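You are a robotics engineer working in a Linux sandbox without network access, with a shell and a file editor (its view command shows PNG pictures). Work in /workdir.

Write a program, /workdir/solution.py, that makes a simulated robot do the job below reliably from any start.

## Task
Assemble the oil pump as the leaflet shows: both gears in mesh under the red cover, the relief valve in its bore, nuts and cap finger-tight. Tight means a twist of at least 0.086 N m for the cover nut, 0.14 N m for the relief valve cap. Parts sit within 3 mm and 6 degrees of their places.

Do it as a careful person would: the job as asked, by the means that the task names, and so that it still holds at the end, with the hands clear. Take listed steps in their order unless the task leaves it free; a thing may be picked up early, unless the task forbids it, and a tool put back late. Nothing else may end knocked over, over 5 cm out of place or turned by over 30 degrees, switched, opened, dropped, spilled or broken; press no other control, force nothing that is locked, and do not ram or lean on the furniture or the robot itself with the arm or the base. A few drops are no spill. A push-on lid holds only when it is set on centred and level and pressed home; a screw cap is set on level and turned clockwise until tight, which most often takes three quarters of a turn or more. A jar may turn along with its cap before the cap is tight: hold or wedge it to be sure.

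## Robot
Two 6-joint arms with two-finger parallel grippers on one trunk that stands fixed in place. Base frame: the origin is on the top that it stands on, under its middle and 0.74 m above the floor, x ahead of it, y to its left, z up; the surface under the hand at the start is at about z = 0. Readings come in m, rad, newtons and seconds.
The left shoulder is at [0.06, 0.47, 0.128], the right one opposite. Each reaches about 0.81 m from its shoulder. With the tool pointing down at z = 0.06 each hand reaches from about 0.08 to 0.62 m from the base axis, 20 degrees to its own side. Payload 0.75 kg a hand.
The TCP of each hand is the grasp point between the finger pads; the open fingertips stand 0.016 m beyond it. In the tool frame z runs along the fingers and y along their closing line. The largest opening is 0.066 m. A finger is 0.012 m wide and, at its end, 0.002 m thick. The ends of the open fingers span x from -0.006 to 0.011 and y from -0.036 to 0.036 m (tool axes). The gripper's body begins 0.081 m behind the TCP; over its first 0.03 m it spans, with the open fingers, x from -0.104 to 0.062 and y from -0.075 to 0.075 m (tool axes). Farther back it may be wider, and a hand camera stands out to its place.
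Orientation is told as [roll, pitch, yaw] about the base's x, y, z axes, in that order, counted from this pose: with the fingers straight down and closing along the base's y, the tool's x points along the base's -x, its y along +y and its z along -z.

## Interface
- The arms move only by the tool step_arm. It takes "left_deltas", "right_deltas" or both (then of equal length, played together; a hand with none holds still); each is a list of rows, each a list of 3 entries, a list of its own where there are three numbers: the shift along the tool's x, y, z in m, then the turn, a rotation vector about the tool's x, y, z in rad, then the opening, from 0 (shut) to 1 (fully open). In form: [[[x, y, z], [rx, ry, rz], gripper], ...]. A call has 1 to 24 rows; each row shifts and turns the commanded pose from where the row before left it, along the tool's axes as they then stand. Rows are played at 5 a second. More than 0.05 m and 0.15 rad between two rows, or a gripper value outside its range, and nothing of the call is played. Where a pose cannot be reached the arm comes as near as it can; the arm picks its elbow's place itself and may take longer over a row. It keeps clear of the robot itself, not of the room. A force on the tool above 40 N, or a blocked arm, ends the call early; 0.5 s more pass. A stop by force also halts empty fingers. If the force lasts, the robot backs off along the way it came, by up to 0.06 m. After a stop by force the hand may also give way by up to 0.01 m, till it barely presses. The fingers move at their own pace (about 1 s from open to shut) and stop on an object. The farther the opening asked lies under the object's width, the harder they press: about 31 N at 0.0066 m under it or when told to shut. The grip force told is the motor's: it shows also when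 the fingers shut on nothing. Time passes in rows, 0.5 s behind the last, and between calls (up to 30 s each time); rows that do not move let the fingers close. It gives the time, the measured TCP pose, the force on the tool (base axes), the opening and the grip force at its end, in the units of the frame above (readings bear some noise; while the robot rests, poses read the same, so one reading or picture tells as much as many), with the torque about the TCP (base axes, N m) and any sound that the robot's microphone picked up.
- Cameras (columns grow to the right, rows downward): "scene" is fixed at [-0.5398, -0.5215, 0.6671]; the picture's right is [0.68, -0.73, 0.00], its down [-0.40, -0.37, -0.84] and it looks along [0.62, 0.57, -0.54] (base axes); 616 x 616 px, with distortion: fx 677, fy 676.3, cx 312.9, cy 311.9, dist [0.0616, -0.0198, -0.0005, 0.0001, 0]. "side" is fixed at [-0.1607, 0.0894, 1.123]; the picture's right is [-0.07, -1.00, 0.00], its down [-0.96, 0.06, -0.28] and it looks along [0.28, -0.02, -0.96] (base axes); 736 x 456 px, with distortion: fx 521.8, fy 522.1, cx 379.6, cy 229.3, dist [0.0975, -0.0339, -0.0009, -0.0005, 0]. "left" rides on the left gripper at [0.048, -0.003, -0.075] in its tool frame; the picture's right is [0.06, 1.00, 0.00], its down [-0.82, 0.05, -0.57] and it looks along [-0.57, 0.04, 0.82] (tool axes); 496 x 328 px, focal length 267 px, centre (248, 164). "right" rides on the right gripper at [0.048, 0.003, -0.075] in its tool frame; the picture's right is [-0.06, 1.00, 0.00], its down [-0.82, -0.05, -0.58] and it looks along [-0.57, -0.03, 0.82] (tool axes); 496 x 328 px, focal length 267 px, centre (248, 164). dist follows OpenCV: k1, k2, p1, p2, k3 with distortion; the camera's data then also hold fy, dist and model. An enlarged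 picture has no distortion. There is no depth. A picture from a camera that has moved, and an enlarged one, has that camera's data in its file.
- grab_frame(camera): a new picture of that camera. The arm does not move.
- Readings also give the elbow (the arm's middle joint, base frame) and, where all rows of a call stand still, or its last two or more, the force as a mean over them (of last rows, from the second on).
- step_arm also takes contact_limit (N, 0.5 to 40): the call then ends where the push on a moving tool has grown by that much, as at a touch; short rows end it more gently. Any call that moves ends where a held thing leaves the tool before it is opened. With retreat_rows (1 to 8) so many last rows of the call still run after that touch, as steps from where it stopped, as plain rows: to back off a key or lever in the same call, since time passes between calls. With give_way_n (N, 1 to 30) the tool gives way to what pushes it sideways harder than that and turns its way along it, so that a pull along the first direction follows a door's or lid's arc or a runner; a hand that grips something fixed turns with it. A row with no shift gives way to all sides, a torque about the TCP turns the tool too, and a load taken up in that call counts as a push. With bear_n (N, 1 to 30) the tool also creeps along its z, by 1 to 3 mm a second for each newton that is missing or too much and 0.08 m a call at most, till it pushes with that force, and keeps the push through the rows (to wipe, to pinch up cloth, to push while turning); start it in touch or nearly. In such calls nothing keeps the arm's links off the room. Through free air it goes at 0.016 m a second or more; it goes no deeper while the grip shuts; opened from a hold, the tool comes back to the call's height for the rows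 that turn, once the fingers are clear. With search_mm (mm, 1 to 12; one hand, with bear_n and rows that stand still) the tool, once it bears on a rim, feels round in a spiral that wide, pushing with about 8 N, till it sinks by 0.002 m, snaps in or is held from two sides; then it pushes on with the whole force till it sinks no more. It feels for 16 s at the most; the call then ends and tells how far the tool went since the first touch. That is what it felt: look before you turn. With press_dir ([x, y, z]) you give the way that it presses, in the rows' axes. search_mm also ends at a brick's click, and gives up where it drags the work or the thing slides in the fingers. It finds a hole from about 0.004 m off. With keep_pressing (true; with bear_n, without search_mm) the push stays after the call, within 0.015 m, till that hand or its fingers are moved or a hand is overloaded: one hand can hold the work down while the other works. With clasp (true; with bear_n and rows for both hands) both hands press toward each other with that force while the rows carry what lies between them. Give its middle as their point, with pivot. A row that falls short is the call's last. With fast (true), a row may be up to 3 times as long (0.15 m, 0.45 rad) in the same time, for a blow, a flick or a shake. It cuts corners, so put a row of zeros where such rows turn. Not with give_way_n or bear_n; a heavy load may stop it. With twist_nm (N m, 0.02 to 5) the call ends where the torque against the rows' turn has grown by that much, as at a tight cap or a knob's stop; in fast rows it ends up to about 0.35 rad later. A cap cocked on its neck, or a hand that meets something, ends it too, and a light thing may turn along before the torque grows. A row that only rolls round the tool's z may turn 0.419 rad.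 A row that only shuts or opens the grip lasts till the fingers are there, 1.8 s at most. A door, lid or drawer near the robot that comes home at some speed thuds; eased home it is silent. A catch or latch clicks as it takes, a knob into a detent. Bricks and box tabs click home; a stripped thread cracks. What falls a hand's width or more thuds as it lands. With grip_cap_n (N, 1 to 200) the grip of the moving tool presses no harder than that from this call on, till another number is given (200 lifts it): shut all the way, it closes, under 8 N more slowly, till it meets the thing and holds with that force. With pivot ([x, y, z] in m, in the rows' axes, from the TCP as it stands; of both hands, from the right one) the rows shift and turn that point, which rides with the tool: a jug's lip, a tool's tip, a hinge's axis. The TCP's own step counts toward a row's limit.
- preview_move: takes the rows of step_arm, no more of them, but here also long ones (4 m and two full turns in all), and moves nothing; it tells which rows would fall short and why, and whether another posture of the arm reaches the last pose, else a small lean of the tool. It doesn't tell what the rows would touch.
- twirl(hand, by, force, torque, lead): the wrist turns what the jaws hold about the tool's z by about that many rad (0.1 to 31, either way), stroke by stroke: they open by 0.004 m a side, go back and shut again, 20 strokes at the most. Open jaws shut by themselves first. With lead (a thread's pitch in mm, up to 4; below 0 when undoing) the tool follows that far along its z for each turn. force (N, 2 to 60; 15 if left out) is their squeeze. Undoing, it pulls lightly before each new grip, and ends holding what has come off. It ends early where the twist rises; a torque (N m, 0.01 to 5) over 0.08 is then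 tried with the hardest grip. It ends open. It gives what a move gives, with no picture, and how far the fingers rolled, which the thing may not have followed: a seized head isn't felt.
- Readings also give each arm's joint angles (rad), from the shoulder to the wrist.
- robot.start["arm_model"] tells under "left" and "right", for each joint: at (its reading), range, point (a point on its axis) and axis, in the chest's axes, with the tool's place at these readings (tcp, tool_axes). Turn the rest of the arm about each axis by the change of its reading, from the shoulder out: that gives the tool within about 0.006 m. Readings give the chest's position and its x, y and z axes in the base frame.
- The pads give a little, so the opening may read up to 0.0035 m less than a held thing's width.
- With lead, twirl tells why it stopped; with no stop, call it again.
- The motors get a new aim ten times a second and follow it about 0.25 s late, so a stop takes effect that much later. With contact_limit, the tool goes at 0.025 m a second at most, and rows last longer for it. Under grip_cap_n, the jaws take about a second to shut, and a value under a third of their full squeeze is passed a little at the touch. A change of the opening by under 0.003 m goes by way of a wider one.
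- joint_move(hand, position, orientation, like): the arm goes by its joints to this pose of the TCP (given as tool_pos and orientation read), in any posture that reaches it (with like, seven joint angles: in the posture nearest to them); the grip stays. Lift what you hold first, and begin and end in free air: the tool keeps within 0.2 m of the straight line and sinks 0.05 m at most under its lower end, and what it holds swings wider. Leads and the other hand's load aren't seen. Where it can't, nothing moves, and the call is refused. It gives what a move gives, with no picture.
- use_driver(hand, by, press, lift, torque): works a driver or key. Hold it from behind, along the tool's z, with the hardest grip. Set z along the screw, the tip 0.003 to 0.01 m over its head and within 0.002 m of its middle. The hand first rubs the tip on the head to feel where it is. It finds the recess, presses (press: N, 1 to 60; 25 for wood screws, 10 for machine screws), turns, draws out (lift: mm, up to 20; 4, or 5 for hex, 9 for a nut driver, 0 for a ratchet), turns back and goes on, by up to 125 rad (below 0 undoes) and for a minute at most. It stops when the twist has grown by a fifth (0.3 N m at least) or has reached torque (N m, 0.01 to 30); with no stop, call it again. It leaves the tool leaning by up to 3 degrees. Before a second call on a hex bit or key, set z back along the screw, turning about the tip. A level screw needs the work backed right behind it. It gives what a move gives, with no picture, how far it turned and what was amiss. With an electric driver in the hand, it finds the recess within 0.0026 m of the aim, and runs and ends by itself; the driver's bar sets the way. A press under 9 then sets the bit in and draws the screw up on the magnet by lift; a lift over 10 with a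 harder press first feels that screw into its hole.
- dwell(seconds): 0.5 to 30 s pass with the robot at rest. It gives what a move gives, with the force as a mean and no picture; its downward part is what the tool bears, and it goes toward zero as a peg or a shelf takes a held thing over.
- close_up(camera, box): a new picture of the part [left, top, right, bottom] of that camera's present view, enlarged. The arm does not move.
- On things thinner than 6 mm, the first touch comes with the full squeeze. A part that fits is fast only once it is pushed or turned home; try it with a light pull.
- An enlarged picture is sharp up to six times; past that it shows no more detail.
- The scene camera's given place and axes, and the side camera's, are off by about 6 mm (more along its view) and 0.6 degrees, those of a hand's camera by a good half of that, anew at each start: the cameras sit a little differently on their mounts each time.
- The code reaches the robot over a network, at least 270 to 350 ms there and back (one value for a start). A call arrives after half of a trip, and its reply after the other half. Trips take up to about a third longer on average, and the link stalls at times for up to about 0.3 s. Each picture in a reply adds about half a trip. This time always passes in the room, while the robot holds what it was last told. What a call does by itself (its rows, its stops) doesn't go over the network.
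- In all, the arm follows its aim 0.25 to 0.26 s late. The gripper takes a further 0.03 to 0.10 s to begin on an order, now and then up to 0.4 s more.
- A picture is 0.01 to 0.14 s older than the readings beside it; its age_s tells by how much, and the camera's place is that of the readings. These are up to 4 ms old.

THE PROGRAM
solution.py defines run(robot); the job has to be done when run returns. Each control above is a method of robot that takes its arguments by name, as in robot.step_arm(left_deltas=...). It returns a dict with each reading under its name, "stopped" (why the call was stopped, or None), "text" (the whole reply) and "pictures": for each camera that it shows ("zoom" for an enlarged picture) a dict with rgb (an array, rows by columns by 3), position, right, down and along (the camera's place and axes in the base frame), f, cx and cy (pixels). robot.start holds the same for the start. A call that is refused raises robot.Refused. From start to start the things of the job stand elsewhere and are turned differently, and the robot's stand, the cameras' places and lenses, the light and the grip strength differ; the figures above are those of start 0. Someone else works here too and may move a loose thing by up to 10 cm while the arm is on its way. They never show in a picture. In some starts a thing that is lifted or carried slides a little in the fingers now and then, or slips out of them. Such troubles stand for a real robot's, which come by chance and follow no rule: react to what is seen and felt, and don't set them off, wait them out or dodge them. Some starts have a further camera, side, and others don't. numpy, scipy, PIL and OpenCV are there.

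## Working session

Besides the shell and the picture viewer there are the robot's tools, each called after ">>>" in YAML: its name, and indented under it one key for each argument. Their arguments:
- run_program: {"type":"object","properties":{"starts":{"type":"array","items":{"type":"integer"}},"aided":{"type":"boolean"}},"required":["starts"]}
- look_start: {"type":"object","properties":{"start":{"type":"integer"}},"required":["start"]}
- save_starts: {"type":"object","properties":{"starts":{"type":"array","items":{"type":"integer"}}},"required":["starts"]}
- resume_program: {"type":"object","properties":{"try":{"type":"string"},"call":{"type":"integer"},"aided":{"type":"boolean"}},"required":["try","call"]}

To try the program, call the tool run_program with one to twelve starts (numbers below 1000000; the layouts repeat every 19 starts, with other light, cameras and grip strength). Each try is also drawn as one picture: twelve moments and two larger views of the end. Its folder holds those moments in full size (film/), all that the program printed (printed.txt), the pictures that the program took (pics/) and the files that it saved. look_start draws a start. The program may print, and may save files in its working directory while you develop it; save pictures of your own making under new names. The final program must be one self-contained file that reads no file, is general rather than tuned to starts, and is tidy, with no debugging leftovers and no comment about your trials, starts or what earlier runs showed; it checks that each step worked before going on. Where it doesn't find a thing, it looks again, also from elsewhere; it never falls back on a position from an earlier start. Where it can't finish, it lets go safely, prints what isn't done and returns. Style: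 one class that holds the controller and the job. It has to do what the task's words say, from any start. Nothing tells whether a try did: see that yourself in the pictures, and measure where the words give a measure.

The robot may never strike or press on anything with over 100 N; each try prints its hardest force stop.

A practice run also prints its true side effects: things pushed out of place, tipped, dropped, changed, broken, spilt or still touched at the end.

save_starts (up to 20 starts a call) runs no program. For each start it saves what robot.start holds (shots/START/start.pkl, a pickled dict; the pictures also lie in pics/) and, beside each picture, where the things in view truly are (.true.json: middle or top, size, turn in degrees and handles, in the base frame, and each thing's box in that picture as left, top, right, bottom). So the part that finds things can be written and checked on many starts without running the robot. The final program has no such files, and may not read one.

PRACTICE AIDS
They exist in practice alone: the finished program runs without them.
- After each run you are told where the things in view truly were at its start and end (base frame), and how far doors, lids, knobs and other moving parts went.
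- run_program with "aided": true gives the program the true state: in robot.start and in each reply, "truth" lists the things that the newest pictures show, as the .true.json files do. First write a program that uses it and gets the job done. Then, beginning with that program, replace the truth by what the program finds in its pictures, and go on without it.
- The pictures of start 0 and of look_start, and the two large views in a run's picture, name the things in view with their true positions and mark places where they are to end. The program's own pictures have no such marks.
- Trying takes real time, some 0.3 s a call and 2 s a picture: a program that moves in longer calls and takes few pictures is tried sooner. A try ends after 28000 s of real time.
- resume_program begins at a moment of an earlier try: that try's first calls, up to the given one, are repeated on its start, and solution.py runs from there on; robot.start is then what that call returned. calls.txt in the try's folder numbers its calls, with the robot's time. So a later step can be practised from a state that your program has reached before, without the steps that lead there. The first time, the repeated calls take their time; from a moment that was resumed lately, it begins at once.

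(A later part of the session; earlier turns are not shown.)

>>> run_program:
  starts: [133021,144422,155865,167342,178667,190148,201435,213048,224219,235624,247031,258665]
  aided: false

```text
start 133021: the program ran to its end; ended at 1107 s after 565 calls; force stops 0; side effects: none; picture: runs/042_start133021/film.png
truly, at the start (base frame, m): oil pump body middle [0.203, -0.011, 0.039], turned 114.0 degrees; drive gear middle [0.118, -0.195, 0.035], turned -60.0 degrees; idler gear middle [0.182, 0.279, 0.025], turned -38.0 degrees; pump cover middle [0.092, 0.167, 0.013], turned -32.0 degrees; relief plunger middle [0.318, -0.403, 0.018], turned -127.0 degrees; relief spring middle [0.215, -0.137, 0.014], turned 153.0 degrees; cover nut middle [0.05, -0.103, 0.006], turned 62.0 degrees; cover nut middle [0.067, -0.255, 0.006], turned -72.0 degrees; relief valve cap middle [0.274, -0.124, 0.017], turned -3.0 degrees; leaflet middle [0.44, -0.085, 0.133], turned -92.0 degrees; duct tape middle [0.5, -0.45, 0.024], turned -78.0 degrees
truly, at the end (base frame, m): oil pump body middle [0.201, -0.011, 0.039], turned 113.0 degrees; drive gear middle [0.218, -0.022, 0.047], turned -99.0 degrees; idler gear middle [0.205, 0.01, 0.037], turned -54.0 degrees; pump cover middle [0.211, -0.007, 0.061], turned 113.0 degrees; relief plunger middle [0.166, -0.025, 0.052], turned -98.0 degrees; relief spring middle [0.166, -0.025, 0.062], turned 144.0 degrees; cover nut middle [0.193, 0.039, 0.067], turned 36.0 degrees; cover nut middle [0.231, -0.051, 0.067], turned -113.0 degrees; relief valve cap middle [0.166, -0.025, 0.065], turned -150.0 degrees; duct tape middle [0.5, -0.45, 0.024], turned -78.0 degrees; leaflet middle [0.44, -0.085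, 0.133], turned -92.0 degrees
The oil pump is assembled.

start 144422: the program ran to its end; ended at 1166 s after 638 calls; force stops 0; side effects: none; picture: runs/042_start144422/film.png
truly, at the start (base frame, m): oil pump body middle [0.094, -0.198, 0.039], turned 147.0 degrees; drive gear middle [0.085, -0.016, 0.035], turned 67.0 degrees; idler gear middle [0.236, 0.399, 0.025], turned 71.0 degrees; pump cover middle [0.129, 0.204, 0.013], turned 170.0 degrees; relief plunger middle [0.272, -0.032, 0.018], turned 49.0 degrees; relief spring middle [0.143, -0.085, 0.014], turned -3.0 degrees; cover nut middle [0.119, -0.362, 0.006], turned 52.0 degrees; cover nut middle [0.39, -0.204, 0.006], turned 2.0 degrees; relief valve cap middle [0.235, 0.025, 0.017], turned -41.0 degrees; leaflet middle [0.447, 0.059, 0.133], turned -80.0 degrees; duct tape middle [0.5, -0.35, 0.024], turned -78.0 degrees
truly, at the end (base frame, m): oil pump body middle [0.096, -0.205, 0.039], turned 149.0 degrees; drive gear middle [0.117, -0.204, 0.047], turned -165.0 degrees; pump cover middle [0.102, -0.195, 0.061], turned 149.0 degrees; relief plunger middle [0.075, -0.238, 0.052], turned 60.0 degrees; relief spring middle [0.076, -0.238, 0.062], turned -1.0 degrees; cover nut middle [0.06, -0.17, 0.067], turned -41.0 degrees; cover nut middle [0.143, -0.221, 0.067], turned -122.0 degrees; relief valve cap middle [0.076, -0.238, 0.065], turned -39.0 degrees; duct tape middle [0.5, -0.35, 0.024], turned -78.0 degrees; leaflet middle [0.447, 0.059, 0.133], turned -80.0 degrees
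The oil pump is assembled.

start 155865: the program ran to its end; ended at 1041 s after 607 calls; force stops 0; side effects: none; picture: runs/042_start155865/film.png
truly, at the start (base frame, m): oil pump body middle [0.133, -0.013, 0.039], turned -176.0 degrees; drive gear middle [0.031, -0.327, 0.028], turned -179.0 degrees; idler gear middle [0.161, -0.123, 0.025], turned -94.0 degrees; pump cover middle [0.203, -0.274, 0.013], turned 35.0 degrees; relief plunger middle [0.025, -0.104, 0.018], turned -116.0 degrees; relief spring middle [0.104, 0.257, 0.014], turned 96.0 degrees; cover nut middle [0.247, 0.09, 0.006], turned -126.0 degrees; cover nut middle [0.198, 0.348, 0.006], turned 70.0 degrees; relief valve cap middle [0.114, 0.121, 0.017], turned -137.0 degrees
truly, at the end (base frame, m): oil pump body middle [0.132, -0.002, 0.039], turned 176.0 degrees; drive gear middle [0.15, 0.008, 0.047], turned 71.0 degrees; idler gear middle [0.115, 0.01, 0.037], turned -132.0 degrees; pump cover middle [0.133, 0.009, 0.061], turned 176.0 degrees; relief plunger middle [0.129, -0.041, 0.052], turned 0.0 degrees; relief spring middle [0.13, -0.04, 0.062], turned -132.0 degrees; cover nut middle [0.181, 0.006, 0.067], turned 101.0 degrees; cover nut middle [0.084, 0.012, 0.067], turned 68.0 degrees; relief valve cap middle [0.129, -0.041, 0.065], turned -10.0 degrees
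The oil pump is assembled.

start 167342: the program ran to its end; ended at 1371 s after 650 calls; force stops 0; side effects: none; picture: runs/042_start167342/film.png
truly, at the start (base frame, m): oil pump body middle [0.053, -0.165, 0.039], turned 16.0 degrees; drive gear middle [0.25, 0.159, 0.035], turned -86.0 degrees; idler gear middle [0.14, 0.105, 0.025], turned -156.0 degrees; pump cover middle [0.139, 0.334, 0.013], turned 96.0 degrees; relief plunger middle [0.163, -0.27, 0.018], turned -125.0 degrees; relief spring middle [0.027, -0.307, 0.014], turned -66.0 degrees; cover nut middle [0.217, -0.024, 0.006], turned 146.0 degrees; cover nut middle [0.228, -0.092, 0.006], turned -35.0 degrees; relief valve cap middle [0.158, -0.051, 0.017], turned -8.0 degrees; duct tape middle [0.5, -0.35, 0.024], turned -78.0 degrees
truly, at the end (base frame, m): oil pump body middle [0.053, -0.175, 0.039], turned 19.0 degrees; drive gear middle [0.04, -0.192, 0.047], turned -68.0 degrees; idler gear middle [0.073, -0.18, 0.037], turned -57.0 degrees; pump cover middle [0.057, -0.186, 0.061], turned 19.0 degrees; relief plunger middle [0.041, -0.139, 0.052], turned 128.0 degrees; relief spring middle [0.04, -0.138, 0.062], turned 134.0 degrees; cover nut middle [0.103, -0.17, 0.067], turned -88.0 degrees; cover nut middle [0.01, -0.202, 0.067], turned 125.0 degrees; relief valve cap middle [0.04, -0.139, 0.065], turned -108.0 degrees; duct tape middle [0.5, -0.35, 0.024], turned -78.0 degrees
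The oil pump is assembled.

start 178667: the program ran to its end; ended at 1138 s after 575 calls; force stops 0; side effects: none; picture: runs/042_start178667/film.png
truly, at the start (base frame, m): oil pump body middle [0.172, 0.052, 0.039], turned -84.0 degrees; drive gear middle [0.111, 0.313, 0.02], turned 88.0 degrees; idler gear middle [0.313, 0.318, 0.025], turned 16.0 degrees; pump cover middle [0.079, 0.215, 0.013], turned 165.0 degrees; relief plunger middle [0.028, -0.277, 0.018], turned -177.0 degrees; relief spring middle [0.207, -0.072, 0.014], turned -75.0 degrees; cover nut middle [0.052, -0.096, 0.006], turned 31.0 degrees; cover nut middle [0.157, -0.234, 0.006], turned -33.0 degrees; relief valve cap middle [0.109, -0.349, 0.017], turned 127.0 degrees; leaflet middle [0.382, -0.086, 0.133], turned -89.0 degrees; duct tape middle [0.5, -0.4, 0.024], turned -78.0 degrees
truly, at the end (base frame, m): oil pump body middle [0.173, 0.05, 0.039], turned -86.0 degrees; drive gear middle [0.16, 0.066, 0.047], turned 52.0 degrees; idler gear middle [0.163, 0.031, 0.037], turned 119.0 degrees; pump cover middle [0.162, 0.048, 0.061], turned -86.0 degrees; relief plunger middle [0.212, 0.053, 0.052], turned -96.0 degrees; relief spring middle [0.212, 0.052, 0.062], turned 50.0 degrees; cover nut middle [0.158, 0.097, 0.067], turned 21.0 degrees; cover nut middle [0.165, 0.0, 0.067], turned -72.0 degrees; relief valve cap middle [0.211, 0.052, 0.065], turned -85.0 degrees; duct tape middle [0.5, -0.4, 0.024], turned -78.0 degrees; leaflet middle [0.382, -0.086, 0.133], turned -89.0 degrees
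The oil pump is assembled.

start 190148: the program ran to its end; ended at 1050 s after 605 calls; force stops 0; side effects: none; picture: runs/042_start190148/film.png
truly, at the start (base frame, m): oil pump body middle [0.139, 0.136, 0.039], turned -126.0 degrees; drive gear middle [0.102, 0.312, 0.02], turned 98.0 degrees; idler gear middle [0.273, 0.376, 0.025], turned 24.0 degrees; pump cover middle [0.014, 0.3, 0.013], turned 97.0 degrees; relief plunger middle [0.172, -0.053, 0.018], turned 124.0 degrees; relief spring middle [-0.005, -0.179, 0.014], turned 25.0 degrees; cover nut middle [0.108, -0.008, 0.006], turned -121.0 degrees; cover nut middle [0.04, -0.093, 0.006], turned -117.0 degrees; relief valve cap middle [0.066, -0.267, 0.017], turned -18.0 degrees; leaflet middle [0.445, 0.03, 0.133], turned -87.0 degrees; duct tape middle [0.5, -0.35, 0.024], turned -78.0 degrees
truly, at the end (base frame, m): oil pump body middle [0.135, 0.144, 0.039], turned -126.0 degrees; drive gear middle [0.136, 0.165, 0.047], turned 39.0 degrees; idler gear middle [0.116, 0.136, 0.037], turned 88.0 degrees; pump cover middle [0.126, 0.151, 0.061], turned -126.0 degrees; relief plunger middle [0.166, 0.122, 0.052], turned -4.0 degrees; relief spring middle [0.166, 0.121, 0.062], turned -152.0 degrees; cover nut middle [0.097, 0.111, 0.067], turned -98.0 degrees; cover nut middle [0.154, 0.191, 0.067], turned 176.0 degrees; relief valve cap middle [0.167, 0.122, 0.065], turned 93.0 degrees; duct tape middle [0.5, -0.35, 0.024], turned -78.0 degrees
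The oil pump is assembled.

start 201435: the program ran to its end; ended at 1023 s after 577 calls; force stops 0; side effects: none; picture: runs/042_start201435/film.png
truly, at the start (base frame, m): oil pump body middle [0.147, -0.063, 0.039], turned 174.0 degrees; drive gear middle [0.028, -0.13, 0.035], turned -3.0 degrees; idler gear middle [0.22, -0.378, 0.025], turned 162.0 degrees; pump cover middle [0.217, -0.2, 0.013], turned 15.0 degrees; relief plunger middle [0.289, 0.049, 0.018], turned 157.0 degrees; relief spring middle [0.019, 0.075, 0.014], turned 88.0 degrees; cover nut middle [0.115, 0.102, 0.006], turned -16.0 degrees; cover nut middle [0.174, 0.275, 0.006], turned -115.0 degrees; relief valve cap middle [0.168, 0.148, 0.017], turned 9.0 degrees
truly, at the end (base frame, m): oil pump body middle [0.146, -0.071, 0.039], turned 172.0 degrees; drive gear middle [0.165, -0.062, 0.047], turned 67.0 degrees; idler gear middle [0.13, -0.057, 0.037], turned 151.0 degrees; pump cover middle [0.148, -0.059, 0.061], turned 172.0 degrees; relief plunger middle [0.14, -0.108, 0.052], turned -68.0 degrees; relief spring middle [0.14, -0.109, 0.062], turned 85.0 degrees; cover nut middle [0.196, -0.066, 0.067], turned -141.0 degrees; cover nut middle [0.099, -0.052, 0.067], turned -97.0 degrees; relief valve cap middle [0.14, -0.109, 0.065], turned 136.0 degrees; door lever middle [0.511, -0.672, 0.281], turned to -0.0 degrees (shut 0.0, open 40.0)
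truly, parts that move: door lever turns from 0 (shut) to 40 (open) degrees: -0 at the start, -0 to -0 on the way, -0 at the end
The oil pump is assembled.

start 213048: the program ran to its end; ended at 1250 s after 759 calls; force stops 0; side effects: none; picture: runs/042_start213048/film.png
truly, at the start (base frame, m): oil pump body middle [0.045, -0.3, 0.039], turned -169.0 degrees; drive gear middle [0.123, 0.179, 0.035], turned 133.0 degrees; idler gear middle [0.328, 0.267, 0.025], turned 109.0 degrees; pump cover middle [0.147, 0.014, 0.013], turned -90.0 degrees; relief plunger middle [0.233, -0.04, 0.018], turned 52.0 degrees; relief spring middle [0.171, -0.253, 0.014], turned 118.0 degrees; cover nut middle [0.231, -0.192, 0.006], turned 90.0 degrees; cover nut middle [0.27, -0.044, 0.006], turned -165.0 degrees; relief valve cap middle [0.111, -0.117, 0.017], turned -32.0 degrees; duct tape middle [0.5, -0.35, 0.024], turned -78.0 degrees; leaflet middle [0.416, -0.002, 0.133], turned -96.0 degrees
truly, at the end (base frame, m): oil pump body middle [0.041, -0.277, 0.039], turned -173.0 degrees; drive gear middle [0.057, -0.264, 0.047], turned -23.0 degrees; idler gear middle [0.023, -0.268, 0.037], turned 55.0 degrees; pump cover middle [0.04, -0.266, 0.061], turned -173.0 degrees; relief plunger middle [0.046, -0.316, 0.052], turned 67.0 degrees; relief spring middle [0.046, -0.315, 0.062], turned 136.0 degrees; cover nut middle [0.088, -0.26, 0.067], turned 143.0 degrees; cover nut middle [-0.009, -0.272, 0.067], turned -10.0 degrees; relief valve cap middle [0.046, -0.316, 0.065], turned -27.0 degrees; duct tape middle [0.5, -0.35, 0.024], turned -78.0 degrees
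The oil pump is assembled.

start 224219: the program ran to its end; ended at 1005 s after 566 calls; force stops 0; side effects: none; picture: runs/042_start224219/film.png
truly, at the start (base frame, m): oil pump body middle [0.149, -0.045, 0.039], turned 102.0 degrees; drive gear middle [0.022, 0.153, 0.035], turned -53.0 degrees; idler gear middle [0.085, 0.231, 0.025], turned 46.0 degrees; pump cover middle [0.136, 0.121, 0.013], turned -46.0 degrees; relief plunger middle [0.048, -0.053, 0.018], turned 72.0 degrees; relief spring middle [0.148, -0.169, 0.014], turned 110.0 degrees; cover nut middle [0.16, -0.221, 0.006], turned 169.0 degrees; cover nut middle [0.317, -0.23, 0.006], turned -13.0 degrees; relief valve cap middle [0.047, -0.245, 0.017], turned 1.0 degrees; duct tape middle [0.5, -0.45, 0.024], turned -78.0 degrees; leaflet middle [0.423, 0.072, 0.133], turned -98.0 degrees
truly, at the end (base frame, m): oil pump body middle [0.147, -0.044, 0.039], turned 103.0 degrees; drive gear middle [0.162, -0.058, 0.047], turned 163.0 degrees; idler gear middle [0.154, -0.024, 0.037], turned 61.0 degrees; pump cover middle [0.158, -0.041, 0.061], turned 104.0 degrees; relief plunger middle [0.109, -0.052, 0.052], turned 145.0 degrees; relief spring middle [0.11, -0.052, 0.062], turned 72.0 degrees; cover nut middle [0.169, -0.089, 0.067], turned -103.0 degrees; cover nut middle [0.146, 0.007, 0.067], turned -75.0 degrees; relief valve cap middle [0.109, -0.052, 0.065], turned -98.0 degrees; duct tape middle [0.5, -0.45, 0.024], turned -78.0 degrees; leaflet middle [0.423, 0.072, 0.133], turned -98.0 degrees
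The oil pump is assembled.

start 235624: the program ran to its end; ended at 1174 s after 590 calls; force stops 0; side effects: none; picture: runs/042_start235624/film.png
truly, at the start (base frame, m): oil pump body middle [0.181, 0.042, 0.039], turned -132.0 degrees; drive gear middle [0.188, 0.178, 0.035], turned -6.0 degrees; idler gear middle [0.003, 0.226, 0.025], turned 106.0 degrees; pump cover middle [0.101, 0.254, 0.013], turned 74.0 degrees; relief plunger middle [0.118, -0.206, 0.018], turned 131.0 degrees; relief spring middle [0.033, -0.115, 0.014], turned 91.0 degrees; cover nut middle [0.225, -0.075, 0.006], turned 115.0 degrees; cover nut middle [0.068, -0.33, 0.006], turned 70.0 degrees; relief valve cap middle [0.126, -0.101, 0.017], turned 77.0 degrees; leaflet middle [0.436, 0.095, 0.133], turned -89.0 degrees; duct tape middle [0.5, -0.35, 0.024], turned -78.0 degrees
truly, at the end (base frame, m): oil pump body middle [0.177, 0.053, 0.039], turned -129.0 degrees; drive gear middle [0.179, 0.073, 0.047], turned 92.0 degrees; idler gear middle [0.157, 0.046, 0.037], turned -117.0 degrees; pump cover middle [0.168, 0.06, 0.061], turned -129.0 degrees; relief plunger middle [0.207, 0.028, 0.052], turned -166.0 degrees; relief spring middle [0.206, 0.028, 0.062], turned -52.0 degrees; cover nut middle [0.137, 0.022, 0.067], turned 90.0 degrees; cover nut middle [0.199, 0.098, 0.067], turned -161.0 degrees; relief valve cap middle [0.207, 0.028, 0.065], turned 117.0 degrees; duct tape middle [0.5, -0.35, 0.024], turned -78.0 degrees; leaflet middle [0.436, 0.095, 0.133], turned -89.0 degrees
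The oil pump is assembled.

start 247031: the program ran to its end; ended at 1359 s after 737 calls; force stops 0; side effects: none; picture: runs/042_start247031/film.png
truly, at the start (base frame, m): oil pump body middle [0.193, 0.005, 0.039], turned 12.0 degrees; drive gear middle [0.279, 0.379, 0.035], turned -128.0 degrees; idler gear middle [0.101, 0.198, 0.025], turned -76.0 degrees; pump cover middle [0.101, 0.289, 0.013], turned 7.0 degrees; relief plunger middle [0.258, 0.131, 0.018], turned -104.0 degrees; relief spring middle [0.041, -0.094, 0.014], turned 72.0 degrees; cover nut middle [-0.003, -0.216, 0.006], turned -84.0 degrees; cover nut middle [0.099, -0.126, 0.006], turned 53.0 degrees; relief valve cap middle [0.275, -0.154, 0.017], turned -123.0 degrees; leaflet middle [0.455, 0.107, 0.133], turned -91.0 degrees; duct tape middle [0.5, -0.35, 0.024], turned -78.0 degrees
truly, at the end (base frame, m): oil pump body middle [0.19, 0.008, 0.039], turned 14.0 degrees; drive gear middle [0.176, -0.007, 0.047], turned -136.0 degrees; idler gear middle [0.21, 0.001, 0.037], turned -141.0 degrees; pump cover middle [0.193, -0.003, 0.061], turned 14.0 degrees; relief plunger middle [0.181, 0.046, 0.052], turned -124.0 degrees; relief spring middle [0.182, 0.045, 0.062], turned 75.0 degrees; cover nut middle [0.241, 0.009, 0.067], turned 86.0 degrees; cover nut middle [0.146, -0.015, 0.067], turned 1.0 degrees; relief valve cap middle [0.181, 0.046, 0.065], turned 64.0 degrees; duct tape middle [0.5, -0.35, 0.024], turned -78.0 degrees; leaflet middle [0.455, 0.107, 0.133], turned -91.0 degrees
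The oil pump is assembled.

start 258665: the program ran to its end; ended at 1067 s after 579 calls; force stops 0; side effects: none; picture: runs/042_start258665/film.png
truly, at the start (base frame, m): oil pump body middle [0.236, 0.107, 0.039], turned 83.0 degrees; drive gear middle [0.107, -0.017, 0.035], turned 92.0 degrees; idler gear middle [0.221, 0.411, 0.025], turned -96.0 degrees; pump cover middle [0.049, 0.327, 0.013], turned 33.0 degrees; relief plunger middle [0.135, -0.1, 0.018], turned 71.0 degrees; relief spring middle [-0.001, -0.163, 0.014], turned 48.0 degrees; cover nut middle [0.241, -0.292, 0.006], turned 48.0 degrees; cover nut middle [0.089, -0.251, 0.006], turned 167.0 degrees; relief valve cap middle [0.116, -0.341, 0.017], turned 83.0 degrees; leaflet middle [0.416, 0.158, 0.133], turned -90.0 degrees; duct tape middle [0.5, -0.35, 0.024], turned -78.0 degrees
truly, at the end (base frame, m): oil pump body middle [0.234, 0.113, 0.039], turned 84.0 degrees; drive gear middle [0.243, 0.094, 0.047], turned -171.0 degrees; idler gear middle [0.247, 0.129, 0.037], turned -147.0 degrees; pump cover middle [0.246, 0.112, 0.061], turned 84.0 degrees; relief plunger middle [0.195, 0.117, 0.052], turned 6.0 degrees; relief spring middle [0.196, 0.116, 0.062], turned -167.0 degrees; cover nut middle [0.25, 0.16, 0.067], turned -95.0 degrees; cover nut middle [0.24, 0.063, 0.067], turned -97.0 degrees; relief valve cap middle [0.196, 0.117, 0.065], turned -26.0 degrees; duct tape middle [0.5, -0.35, 0.024], turned -78.0 degrees; leaflet middle [0.416, 0.158, 0.133], turned -90.0 degrees
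The oil pump is assembled.
```

```bash
cd /workdir && cp solution.py tmp/good_042.py && cmp tmp/good_042.py tmp/cand_041.py && ls runs/042_start247031 && cat runs/042_start247031/printed.txt && head -30 runs/042_start247031/calls.txt && for d in runs/042_*; do echo $d $(grep -c "left the tool" $d/calls.txt) $(grep -ci "thud" $d/calls.txt) $(grep -ci "crack" $d/calls.txt) $(grep -c joint_move $d/calls.txt); done
```

```text
calls.txt
film
film.png
pics
printed.txt
solution.py
The oil pump is assembled.
1 0.2 s close_up
2 1.8 s joint_move
3 7.2 s step_arm
4 8.3 s joint_move
5 12.4 s step_arm
6 12.8 s close_up
7 13.4 s close_up
8 15.3 s close_up
9 16.4 s close_up
10 18.0 s close_up
11 19.9 s close_up
12 21.7 s close_up
13 22.9 s close_up
14 28.9 s close_up
15 34.5 s close_up
16 40.6 s close_up
17 42.4 s close_up
18 43.1 s close_up
19 46.0 s close_up
20 46.8 s close_up
21 49.9 s close_up
22 56.8 s close_up
23 57.6 s close_up
24 66.6 s step_arm
25 67.0 s close_up
26 68.1 s close_up
27 69.1 s close_up
28 74.5 s step_arm
29 74.8 s close_up
30 75.9 s close_up
runs/042_start133021 0 0 0 2
runs/042_start144422 0 0 0 5
runs/042_start155865 0 0 0 3
runs/042_start167342 0 0 0 4
runs/042_start178667 0 0 0 2
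runs/042_start190148 0 0 0 3
runs/042_start201435 0 0 0 4
runs/042_start213048 0 0 0 3
runs/042_start224219 0 0 0 4
runs/042_start235624 0 0 0 2
runs/042_start247031 0 0 0 5
runs/042_start258665 0 0 0 4
```

View /workdir/runs/042_start247031/film.png

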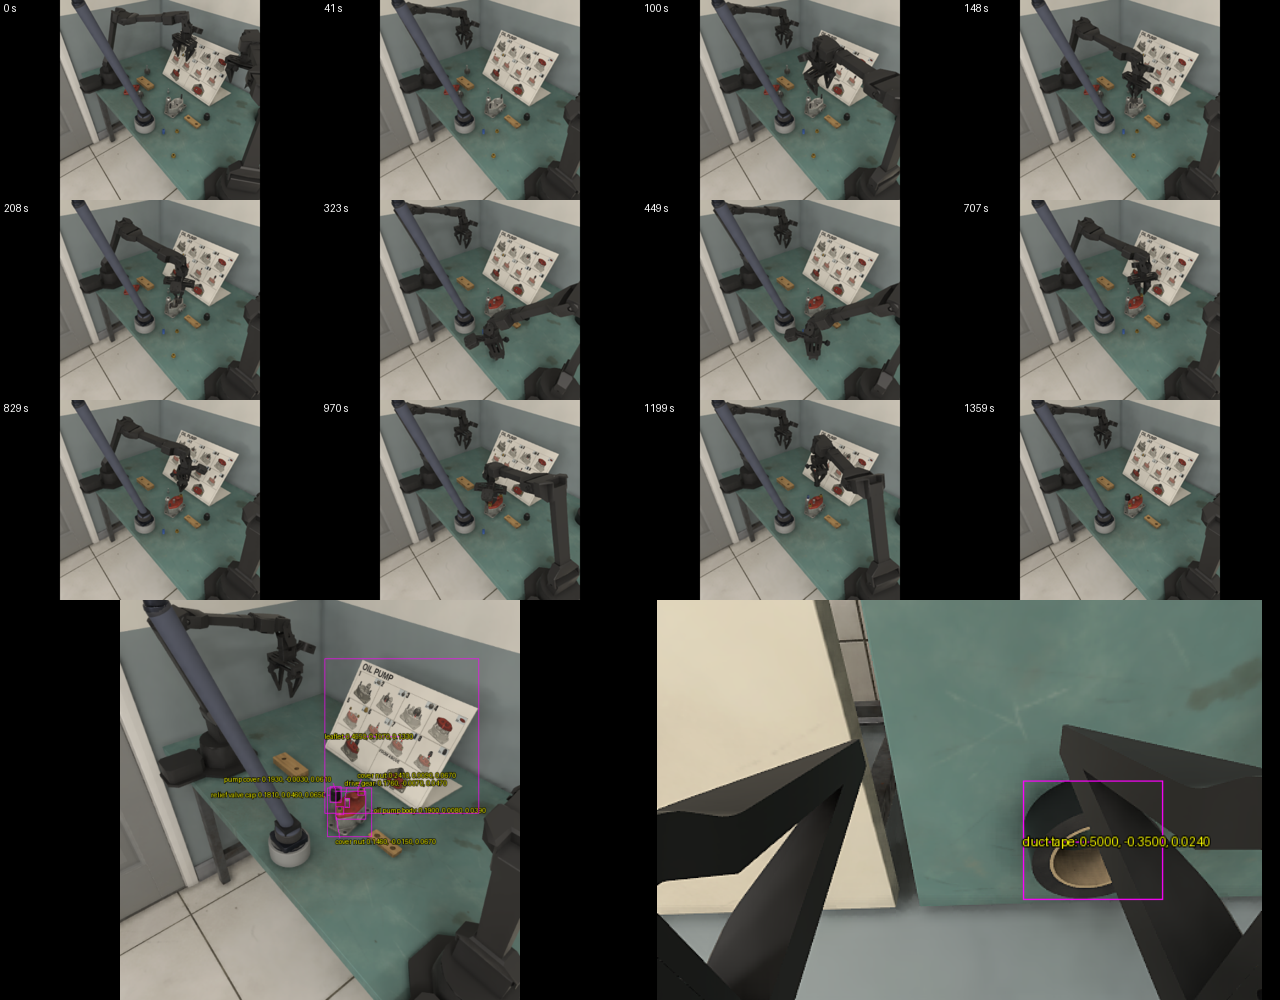

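```bash
cd /workdir && sed -n 1,135p src/f_bench.py; sed -n 225,371p src/f_bench.py
```

```text
# ---------------------------------------------------------- model of the bench

# Where each kind can be gripped: x and z of the pads' middle, width, turn between grips, cost.
GEAR_GRIPS = [(0, 43, 13, 18, 0), (0, 25, 41, 36, 40), (0, 7, 13, 18, 50)]
GRIPS = {'body': [(POCKET_X, 43, 58.7, 180, 0), (-POCKET_X, 43, 58.7, 180, 0)],
         'drive': GEAR_GRIPS, 'idler': GEAR_GRIPS,
         'cover': [(2, 8, 56.5, 180, 0), (POCKET_X, 20.5, 22, 15, 25)],
         'nut': [(0, 8, 14, 10, 0), (0, 1, 19, 15, 45)],
         'plunger': [(0, 32.5, 6.7, 15, 0), (0, 9, 13.9, 15, 30)],
         'spring': [(0, 24, 12, 15, 0), (0, 14, 12, 15, 30)],
         'cap': [(0, 20, 27, 10, 0), (0, 6, 27, 30, 30)]}
PAD_Z = 11.0
# The tilts at which a kind may be let go on the bench; from under 42 degrees it falls upright.
RELEASES = {**RESTS, 'nut': (0, 20, 40, 90, 105, 180), 'cap': (0, 15, 90, 180)}
# Each thread's pitch, the length over which it runs down, and the twist that is read when it is
# tight: the one asked for, and a margin for the wrist's friction and the reading's noise.
THREADS = {'nut': (1.2, 7.2, 0.086 + 0.1), 'cap': (1.5, 6.0, 0.14 + 0.07)}
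# The leaflet's steps: the part, its seat in the body's frame, and how far over that it engages.
STEPS = [('drive', upright(-POCKET_X, 0, POCKET_Z - TEETH_Z0), 22),
         ('idler', upright(POCKET_X, 0, POCKET_Z - TEETH_Z0), 22),
         ('cover', upright(0, 0, DECK_Z), 34),
         ('nut', upright(STUD_X, 0, DECK_Z + COVER_Z), 15),
         ('nut', upright(-STUD_X, 0, DECK_Z + COVER_Z), 15),
         ('plunger', upright(0, TOWER_Y, 34), 26),
         ('spring', upright(0, TOWER_Y, 48), 23),
         ('cap', upright(0, TOWER_Y, 48), 29)]


def tube(radius, start, end):
    """Points on the surface of a column."""
    centres = np.linspace(start, end, int(np.linalg.norm(np.subtract(end, start)) / 15) + 2)
    circle = np.pad(ring(radius, corners=int(radius / 2.5) + 4), ((0, 0), (0, 1)))
    return (centres[:, None] + circle).reshape(-1, 3)


def tips_height(T, gap):
    return T[2] @ (3.5, 0, TIP_Z, 1) - 5 * abs(T[2, 0]) - (gap / 2 + 2) * abs(T[2, 1])


class Grip:
    """A pose G of the tool in a part's frame."""

    def __init__(self, G, width, cost=0.0):
        self.G, self.width, self.cost = G, width, cost
        self.wide = min(width + 12, FULL_GAP)  # the opening for coming down on the part
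        self.loose = 1.16 * width + 4          # the opening for passing a hexagon's corners
        x, y = G[:2, int(abs(G[2, 1]) < 0.7)]  # the tool's y, or in a grip on the ends its x
        self.spin = upright(0, 0, 0, -np.arctan2(y, x))  # turns that line onto the part's x

    def at(self, T):
        """The tool's pose for the part at T, raised a little if the tips would meet the bench."""
        T = T @ self.G
        return raised(T, min(max(1 - tips_height(T, self.wide), 0), 3.5))


@functools.cache
def grips_of(kind, leans, dearest=np.inf, shifts=(0,)):
    """The grips, leaning by these degrees and so far off centre, that touch with the pads alone."""
    pads, cloud, grips = pose((0 if kind in THREADS else -3, 0, -PAD_Z)), Part(kind).cloud, []
    for x, z, across, step, cost in GRIPS[kind]:
        for turn, lean, shift in itertools.product(range(0, 360, step), leans, shifts):
            skew = abs(wrap(turn, 60)) if kind in THREADS and z > 2 else 0
            width = across * np.cos((30 - skew) * DEG) / np.cos(30 * DEG)
            G = upright(x, 0, z, turn * DEG) @ pose(EX * shift, rot(EY * lean * DEG) @ DOWN) @ pads
            inside = (FINGER[0].outside(apply(inv(G @ side), cloud)).max(1).min() < 0
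                      for side in finger_poses(width + 1) + finger_poses(width + 10))
            price = cost + 40 * bool(skew) + 6 * abs(shift)
            if price <= dearest and abs(shift) < 0.7 * width and not any(inside):
                grips.append(Grip(G, width, price + 20 * bool(lean) + 0.5 * abs(lean)))
    return grips


def ends_of(kind):
    """The grips on the two ends of a part that can lie level."""
    length = SHAPES[kind].height
    if 90 not in RESTS.get(kind, ()) or length > FULL_GAP:
        return []
    middle, pads = pose(EZ * length / 2, rot(EX * np.pi / 2)), pose((-3, 0, -PAD_Z))
    return [Grip(middle @ pose(rotation=rot(EY * turn * DEG) @ rot(EZ * flip)) @ pads, length)
            for turn in range(0, 360, 6) for flip in (0, np.pi)]


def flats_of(kind):
    """The upright grips on the flats of a nut or the cap."""
    return grips_of(kind, (0,), 0)


class Bench:
    """What stands on the bench, and the poses and routes that keep clear of it."""

    def __init__(self, arms):
        self.arms = arms
        self.parts = [Part(kind) for kind in [*SHAPES, 'nut']]
        self.body = self.parts[0]
        self.fixtures = {}  # points on the things that stay, and the margin to keep from them
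        self.screens = []   # the same things as solids that block the view
        self.letdowns = []  # the arms and tool poses with which a try has failed
        self.daring = 0     # by how much a pose may cut into the margins
        self.set_fixture('foot', tube(48, (0, 0, 0), (0, 0, 60)), 7)
        self.set_fixture('trunk', tube(22, (0, 0, 60), (-125, 0, 460)), 7)
        for arm, (radius, height) in itertools.product(arms, ((100, 12), (62, 85), (38, 160))):
            self.set_fixture((arm.name, radius), tube(radius, arm.base, arm.base + height * EZ), 6)

    def set_fixture(self, name, points, margin):
        self.fixtures[name] = points, margin
        self.screens = [(Solid(corners), np.eye(4)) for corners, _ in self.fixtures.values()]

    def known(self, but=()):
        return [part for part in self.parts if part.T is not None and part not in but]

    def obstacles(self, but=()):
        """Points on everything except these parts, and the margin to keep from each."""
        clouds = list(self.fixtures.values())
        for part in self.known(but):
            loose = part.seat is None and part is not self.body
            clouds.append((apply(part.T, part.cloud), 2 if loose else 0))
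        return np.vstack([np.c_[points, np.full(len(points), margin)] for points, margin in clouds])

    def rested(self, part, T, eye, doubt):
        """A seen pose, moved along the line of sight till the part rests; and at what height."""
        if not part.shape.period and abs(T[2, 2]) < 0.45:
            level = part.resting(90, np.arctan2(T[0, 2], -T[1, 2]))
            T = pose(part.middle(T) - part.middle(level)) @ level
        ray, cloud = (part.middle(T) - eye) * 0.17 / part.shape.reach, apply(T, part.cloud)
        heights = np.arange(1 if part is self.body or 'rack' in part.kind else 85)
        shifts = np.outer(heights - cloud[:, 2].min(), (ray * ray[2] + EZ) / (ray[2] ** 2 + 1))
        sunk, sinking = np.zeros((2, len(heights)))
        for thing in self.known([part]):
            for share, depth in ((sunk, 0), (sinking, 2.5)):
                points = apply(inv(thing.T), cloud + shifts[:, None] - EZ * depth)
                share += thing.shape.contains(points).mean(1)
        cost = (shifts[:, 2] / (doubt + abs(ray[2]))) ** 2 + 100 * sunk
        cost += (heights > 0) * np.where(sinking > sunk, 12, 80)
        return pose(shifts[cost.argmin()]) @ T, cost.argmin()

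        ups, downs = ([q] + [self.lifted(arm, T, h) for h in (35, 75, 120, 190)]
                      for q, T in ((arm.q, start), (goal, end)))
        high_poses = self.high_poses(arm, goal)
        for detours, wanted in ((0, 12), (12, 12), (0, 5), (0, 0), (40, 3)):
            if not wanted:
                ups, downs = ups + [aside(start)], downs + [aside(end)]
            vias = list(itertools.islice(high_poses, detours)) or [None]
            routes = [[q for q in (arm.q, up, via, down, goal) if q is not None]
                      for up, via, down in itertools.product(ups, vias, downs)]
            routes.sort(key=lambda route: sum(map(self.stride, route, route[1:])))
            for waypoints in routes:
                if all(map(clear, waypoints, waypoints[1:])):
                    return waypoints
        return None

    def lookouts(self):
        """Poses high over the bench: the arm, the tool's pose and the cells in its view."""
        obstacles, found = self.obstacles(), []
        options = itertools.product(self.arms, (5, 30, 55, 80), (275, 380), range(0, 360, 45))
        for arm, bearing, reach, yaw in options:
            place = arm.base + rot(-EZ * arm.outward[1] * bearing * DEG) @ (reach, 0, 230)
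            T = upright(*place, yaw * DEG) @ pose(rotation=DOWN)
            if self.pose_cost(arm, T, FULL_GAP, obstacles, T) < 10:
                view = View(arm.picture, T @ arm.lens(), arm.solids(T, FULL_GAP)[:4] + self.screens)
                near = np.linalg.norm(BENCH_CELLS - view.T[:3, 3], axis=1) < 480
                seen = view.open_to(BENCH_CELLS) & view.open_to(BENCH_CELLS + 70 * EZ)
                found.append((arm, T, near & seen))
        return found

    def vantage(self, arm):
        """A tool pose nearby from which the camera sees the most of the body past the load."""
        obstacles, cloud = self.obstacles([arm.held]), apply(self.body.T, self.body.cloud)

        def sight(T):
            room = self.clearance(arm, T, arm.gap, obstacles, arm.held)
            if room < 8 or self.pose_cost(arm, T, arm.gap, obstacles, T) == np.inf:
                return 0
            blockers = arm.solids(T, arm.gap)[:4] + [(arm.held.shape, T @ arm.hold)]
            return View(arm.picture, T @ arm.lens(), blockers).open_to(cloud).mean()

        shifts = [(0, 0), *ring(60, corners=12)]
        return max((upright(*shift) @ arm.tool() for shift in shifts), key=sight)

    def cheapest(self, part, arms, grips, source, targets, rise, spun=False):
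        """The best (cost, arm, grip, target) for taking a part from a pose, or from the hand.

        If spun, the targets turn about their own axes so that the fingers close level.
        """
        obstacles, costs = self.obstacles([part]), {}

        def cost(arm, T, gap, approach):
            key = arm.name, gap, (T * (20, 20, 20, 1) + 0.123).round().astype(int).tobytes()
            if key not in costs:
                steep = T[2, 2] < -0.4 and abs(T[2, 1]) < 0.7
                costs[key] = self.pose_cost(arm, T, gap, obstacles, approach) if steep else np.inf
            return costs[key]

        best = np.inf, None, None, None
        for grip, arm in itertools.product(sorted(grips, key=lambda grip: grip.cost), arms):
            taking = grip.cost
            if source is not None and taking < best[0]:
                T = grip.at(source)
                taking += cost(arm, T, grip.wide, backed(T, 35)) + 40 * abs(T[2, 1])
            for target in targets if taking < best[0] else ():
                target = target @ grip.spin if spun else target
                T = grip.at(target)
                total = taking + cost(arm, T, grip.width + 6, raised(T, rise))
                if total < best[0]:
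                    best = total, arm, grip, target
        return best

    def sweep(self, part, place, obstacles):
        """The best (cost, arm, first tool pose, angle) of a stroke that turns a part there."""
        grip = flats_of(part.kind)[0]
        poses = [upright(*place, -k * 6 * DEG) @ grip.G for k in range(60)]
        best = np.inf, None, None, None
        for arm in self.arms:
            costs = [self.pose_cost(arm, T, grip.loose, obstacles, raised(T, 35)) for T in poses]
            rolls = [arm.solve(T)[5] if cost < np.inf else 0 for T, cost in zip(poses, costs)]
            for first, flats in itertools.product(range(60), range(1, 6)):
                span = np.arange(first - 1, first + 10 * flats + 1) % 60
                cost = np.take(costs, span).mean() + 0.2 * np.take(costs, span).max() + 80 / flats
                if cost < best[0] and np.abs(np.diff(np.take(rolls, span))).max() < 1:
                    best = cost, arm, poses[first], flats * np.pi / 3
        return best

    def free_spots(self, part, tilt):
        """Poses for setting a part down in the open, handy for its own side and for the body's."""
        low = self.obstacles([part])
        spots = np.mgrid[80:241:20, -300:301:20].reshape(2, -1).T
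        size = np.ptp(part.box, axis=1)[:3 if tilt else 2].max()
        room = cKDTree(low[low[:, 2] < 120, :2]).query(spots)[0] - size / 2
        cost = 0.03 * np.linalg.norm(spots - part.T[:2, 3], axis=1) - np.minimum(room, 50)
        cost[room < 14] = np.inf
        for T in (part.T, self.body.T):
            nearer = min(self.arms, key=lambda arm: apart(pose(arm.base), T))
            reach = np.linalg.norm(spots - nearer.base[:2], axis=1)
            cost += np.maximum(np.abs(reach - 360) - 80, 0) ** 2 / 200
        chosen = []
        while len(chosen) < 4 and cost.min() < np.inf:
            chosen.append(spots[cost.argmin()])
            cost[np.linalg.norm(spots - chosen[-1], axis=1) < 45] = np.inf
        return [upright(*spot) @ part.resting(lean, yaw * DEG)
                for spot in chosen for yaw in range(0, 360, 30) for lean in {tilt, -tilt}]

    def relay(self, part, source, tilts, further_grips=()):
        """An arm and a grip that set a part down in the open, at the first tilt that will do."""
        lying = tilt_of(source) / DEG
        leans = tuple(lean for lean in range(-180, 180, 12) if abs(abs(lean) - lying) < 62)
        usual = (grips_of(part.kind, leans, np.inf, shifts) for shifts in ((0,), (4, -4, 7, -7)))
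        for grips in itertools.chain(usual, [further_grips]):
            for tilt in tilts:
                spots = self.free_spots(part, tilt)
                _, arm, grip, _ = self.cheapest(part, self.arms, grips, source, spots, 35, True)
                if arm:
                    return arm, grip
        return None

    def righting(self, part, source):
        """An arm and a grip that set a part down upright, or more nearly so than at source."""
        lying = tilt_of(source) / DEG
        tilts = [tilt for tilt in RELEASES.get(part.kind, [0]) if not tilt or tilt < lying - 30]
        return self.relay(part, source, tilts)

    def freeing(self, part):
        """An arm and a grip that lift a part out of a tight spot as it lies."""
        lying = tilt_of(part.T) / DEG
        tilts = [tilt for tilt in RESTS.get(part.kind, [0]) if abs(tilt - lying) < 30]
        plan = self.relay(part, part.T, tilts, ends_of(part.kind))
        self.daring = 2
        plan = plan or self.relay(part, part.T, tilts, ends_of(part.kind))
        self.daring = 0
        return plan

    def resting_place(self, arm):
        """A pose for setting the held part down: upright, or lying so that it can be righted."""
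        part, grips, makeshift = arm.held, [Grip(inv(arm.hold), arm.width)], None
        for tilt in RELEASES.get(part.kind, [0]):
            options = [self.cheapest(part, [arm], grips, None, [T], 35, True)
                       for T in self.free_spots(part, tilt)]
            for cost, _, _, T in sorted(options, key=lambda option: option[0])[:8]:
                if cost < np.inf and (tilt < 42 or self.righting(part, T)):
                    return T
                makeshift = T if makeshift is None else makeshift
        return part.source if makeshift is None else makeshift
```

```bash
cd /workdir && sed -n '/INDUCED cover/,$p' runs/041_start193/log.txt | grep -v "settle\|travel\|lower" | cut -c1-150 | head -70
```

```text
167:343/467 INDUCED cover [-3.13  1.46 -0.  ] 0.0
171:350/470     TRUE drive [ 115. -197.   12.] -167.0 0
171:350/470     TRUE cover [  52. -268.  -12.] 154.0 170
171:350/472 #64 look_body share 0.959 317 T [ 101.06 -190.44   -0.02] yaw 147.7 tilt 0.0 lm 6
172:350/473 on body [ -3.32  -0.2  -10.07   2.23  -2.1    1.06] 0.428
172:350/473 #65 onbody_cover share 0.428 332 T [ 103.97 -192.04   37.91] yaw 148.7 tilt 3.1 lm None
173:350/499 #66 lost_scanbody_cover share 0.675 126 T [ 119.78 -191.07   83.44] yaw 157.1 tilt 149.7 lm None
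175:360/506 #67 look_body share 0.915 435 T [ 100.99 -190.76   -0.04] yaw 147.7 tilt 0.0 lm 6
176:360/508 on body [-1.58 -1.9  -5.32  2.67  3.01 -0.93] 0.305
176:360/508 #68 onbody_cover share 0.305 393 T [ 103.34 -190.     42.64] yaw 146.9 tilt 4.0 lm None
177:360/536 #69 lost_scanbody_cover share 0.689 61 T [  79.13 -251.22   93.52] yaw -164.2 tilt 73.1 lm None
180:376/543 #70 look_body share 0.882 414 T [ 100.68 -190.67    0.09] yaw 147.9 tilt 0.0 lm 6
181:376/546 on body [  3.75  -0.89 -10.33   0.81   2.18  -0.9 ] 0.374
181:376/546 #71 onbody_cover share 0.374 372 T [  97.98 -187.92   37.75] yaw 147.0 tilt 2.3 lm None
182:376/576 #72 lost_scanbody_cover share 0.491 350 T [  65.36 -234.68   67.36] yaw -167.2 tilt 116.4 lm None
182:376/576 SETBACK the cover is not on its seat
182:376/577 PLAN cover right 0.0 lean 0.0 direct True
185:392/589 #73 look_cover share 0.611 391 T [ 102.02 -192.3    37.4 ] yaw 147.5 tilt 7.4 lm None
187:396/595 #74 look_cover share 0.612 366 T [ 101.73 -191.78   35.23] yaw 147.0 tilt 6.3 lm None
196:412/610 gap 58.1 force 25.2
199:417/614 SETBACK the fingers did not close well on the cover
199:417/615 PLAN cover right 25.0 lean 0.0 direct True
199:417/615 ANCHOR right [-2.48  9.36 -0.02  1.65  0.43 -1.71]
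202:424/619     TRUE body [ 101.26 -187.36    0.  ] 147.0 0
202:424/619     TRUE drive [ 116. -197.   12.] -168.0 0
202:424/619     TRUE idler [  86. -177.   12.] -97.0 0
202:424/622 #75 lost_cover share 0.826 46 T [ 101.   -187.72   14.78] yaw 148.9 tilt 4.8 lm None
202:424/622 SEARCH cover
211:424/686 #76 lost_scanbody_cover share 0.498 309 T [  82.73 -240.54   62.48] yaw 139.9 tilt 25.9 lm None
214:451/695 #77 look_body share 0.829 1241 T [ 101.84 -189.2    -0.78] yaw 147.7 tilt 0.0 lm 6
215:451/698 #78 look_cap share 0.863 489 T [233.02  24.58  -0.61] yaw 19.4 tilt 0.0 lm 9
216:451/699 #79 look_plunger share 0.926 311 T [270.35 -32.61  -0.08] yaw -0.8 tilt 0.0 lm 10
217:451/701 #80 look_spring share 0.809 350 T [142.23 -87.62  -0.05] yaw 3.0 tilt 0.0 lm 5
221:451/716 #81 found_cover share 0.633 589 T [  53.21 -275.03    5.64] yaw 157.2 tilt 11.5 lm None
221:451/717 found by side [0.5  0.63 0.98 2.62]
221:451/717 SETBACK the cover was not where it had been
221:451/718 PLAN cover right 25.0 lean 0.0 direct True
224:468/727 #82 look_cover share 0.668 542 T [  52.9  -271.16    9.36] yaw 154.9 tilt 9.4 lm None
226:472/733 #83 look_cover share 0.718 450 T [  52.59 -270.76   10.05] yaw -24.8 tilt 10.0 lm None
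226:472/733 SETBACK the cover calls for another grip
229:479/738 PLAN cover right 25.0 lean 0.0 direct True
231:483/745 #84 look_cover share 0.643 515 T [  53.11 -270.64   11.15] yaw -24.8 tilt 11.1 lm None
233:487/749 #85 look_cover share 0.604 450 T [  52.66 -270.79   10.01] yaw -25.0 tilt 10.0 lm None
238:496/752 gap 0.0 force 19.3
241:502/755 SETBACK the fingers did not close well on the cover
241:502/757 PLAN cover right 25.0 lean 0.0 direct True
243:506/762 #86 look_cover share 0.671 492 T [  52.34 -271.14   10.28] yaw -25.1 tilt 10.3 lm None
245:510/767 #87 look_cover share 0.608 459 T [  52.51 -271.03   10.77] yaw -24.7 tilt 10.7 lm None
249:517/770 gap 0.0 force 19.8
252:524/772 SETBACK the fingers did not close well on the cover
252:524/774 PLAN cover right 25.0 lean 0.0 direct True
254:528/781 #88 look_cover share 0.714 294 T [  51.69 -270.48    9.48] yaw 155.4 tilt 9.7 lm None
254:528/781 SETBACK the cover calls for another grip
254:528/782 PLAN cover right 25.0 lean 0.0 direct True
257:537/790 #89 look_cover share 0.821 246 T [  52.91 -270.29   11.32] yaw -24.7 tilt 11.4 lm None
257:537/790 SETBACK the cover calls for another grip
257:537/792 PLAN cover right 25.0 lean 0.0 direct True
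259:542/799 #90 look_cover share 0.619 578 T [  53.03 -270.88    9.7 ] yaw -25.1 tilt 9.7 lm None
261:546/804 #91 look_cover share 0.843 369 T [  52.44 -270.95   10.05] yaw 154.9 tilt 10.0 lm None
261:546/804 SETBACK the cover calls for another grip
264:553/808 PLAN cover right 25.0 lean 0.0 direct True
266:558/812 #92 look_cover share 0.729 284 T [  53.05 -270.86   11.36] yaw -25.4 tilt 11.4 lm None
266:558/812 SETBACK the cover calls for another grip
266:558/813 PLAN cover right 25.0 lean 0.0 direct True
269:568/821 #93 look_cover share 0.601 419 T [  51.67 -270.97   10.12] yaw -24.9 tilt 10.3 lm None
271:572/824 #94 lost_cover share 0.505 372 T [  52.36 -270.39   11.09] yaw -26.3 tilt 11.8 lm None
271:572/824 SEARCH cover
282:572/863 #95 lost_scanbody_cover share 0.617 107 T [  75.36 -205.96   64.95] yaw 139.3 tilt 30.5 lm None
285:600/870 #96 look_body share 0.855 1283 T [ 101.14 -189.15   -0.36] yaw 147.6 tilt 0.0 lm 6
289:600/883 #97 found_cover share 0.685 317 T [  53.16 -275.      6.44] yaw -22.5 tilt 12.8 lm None
```

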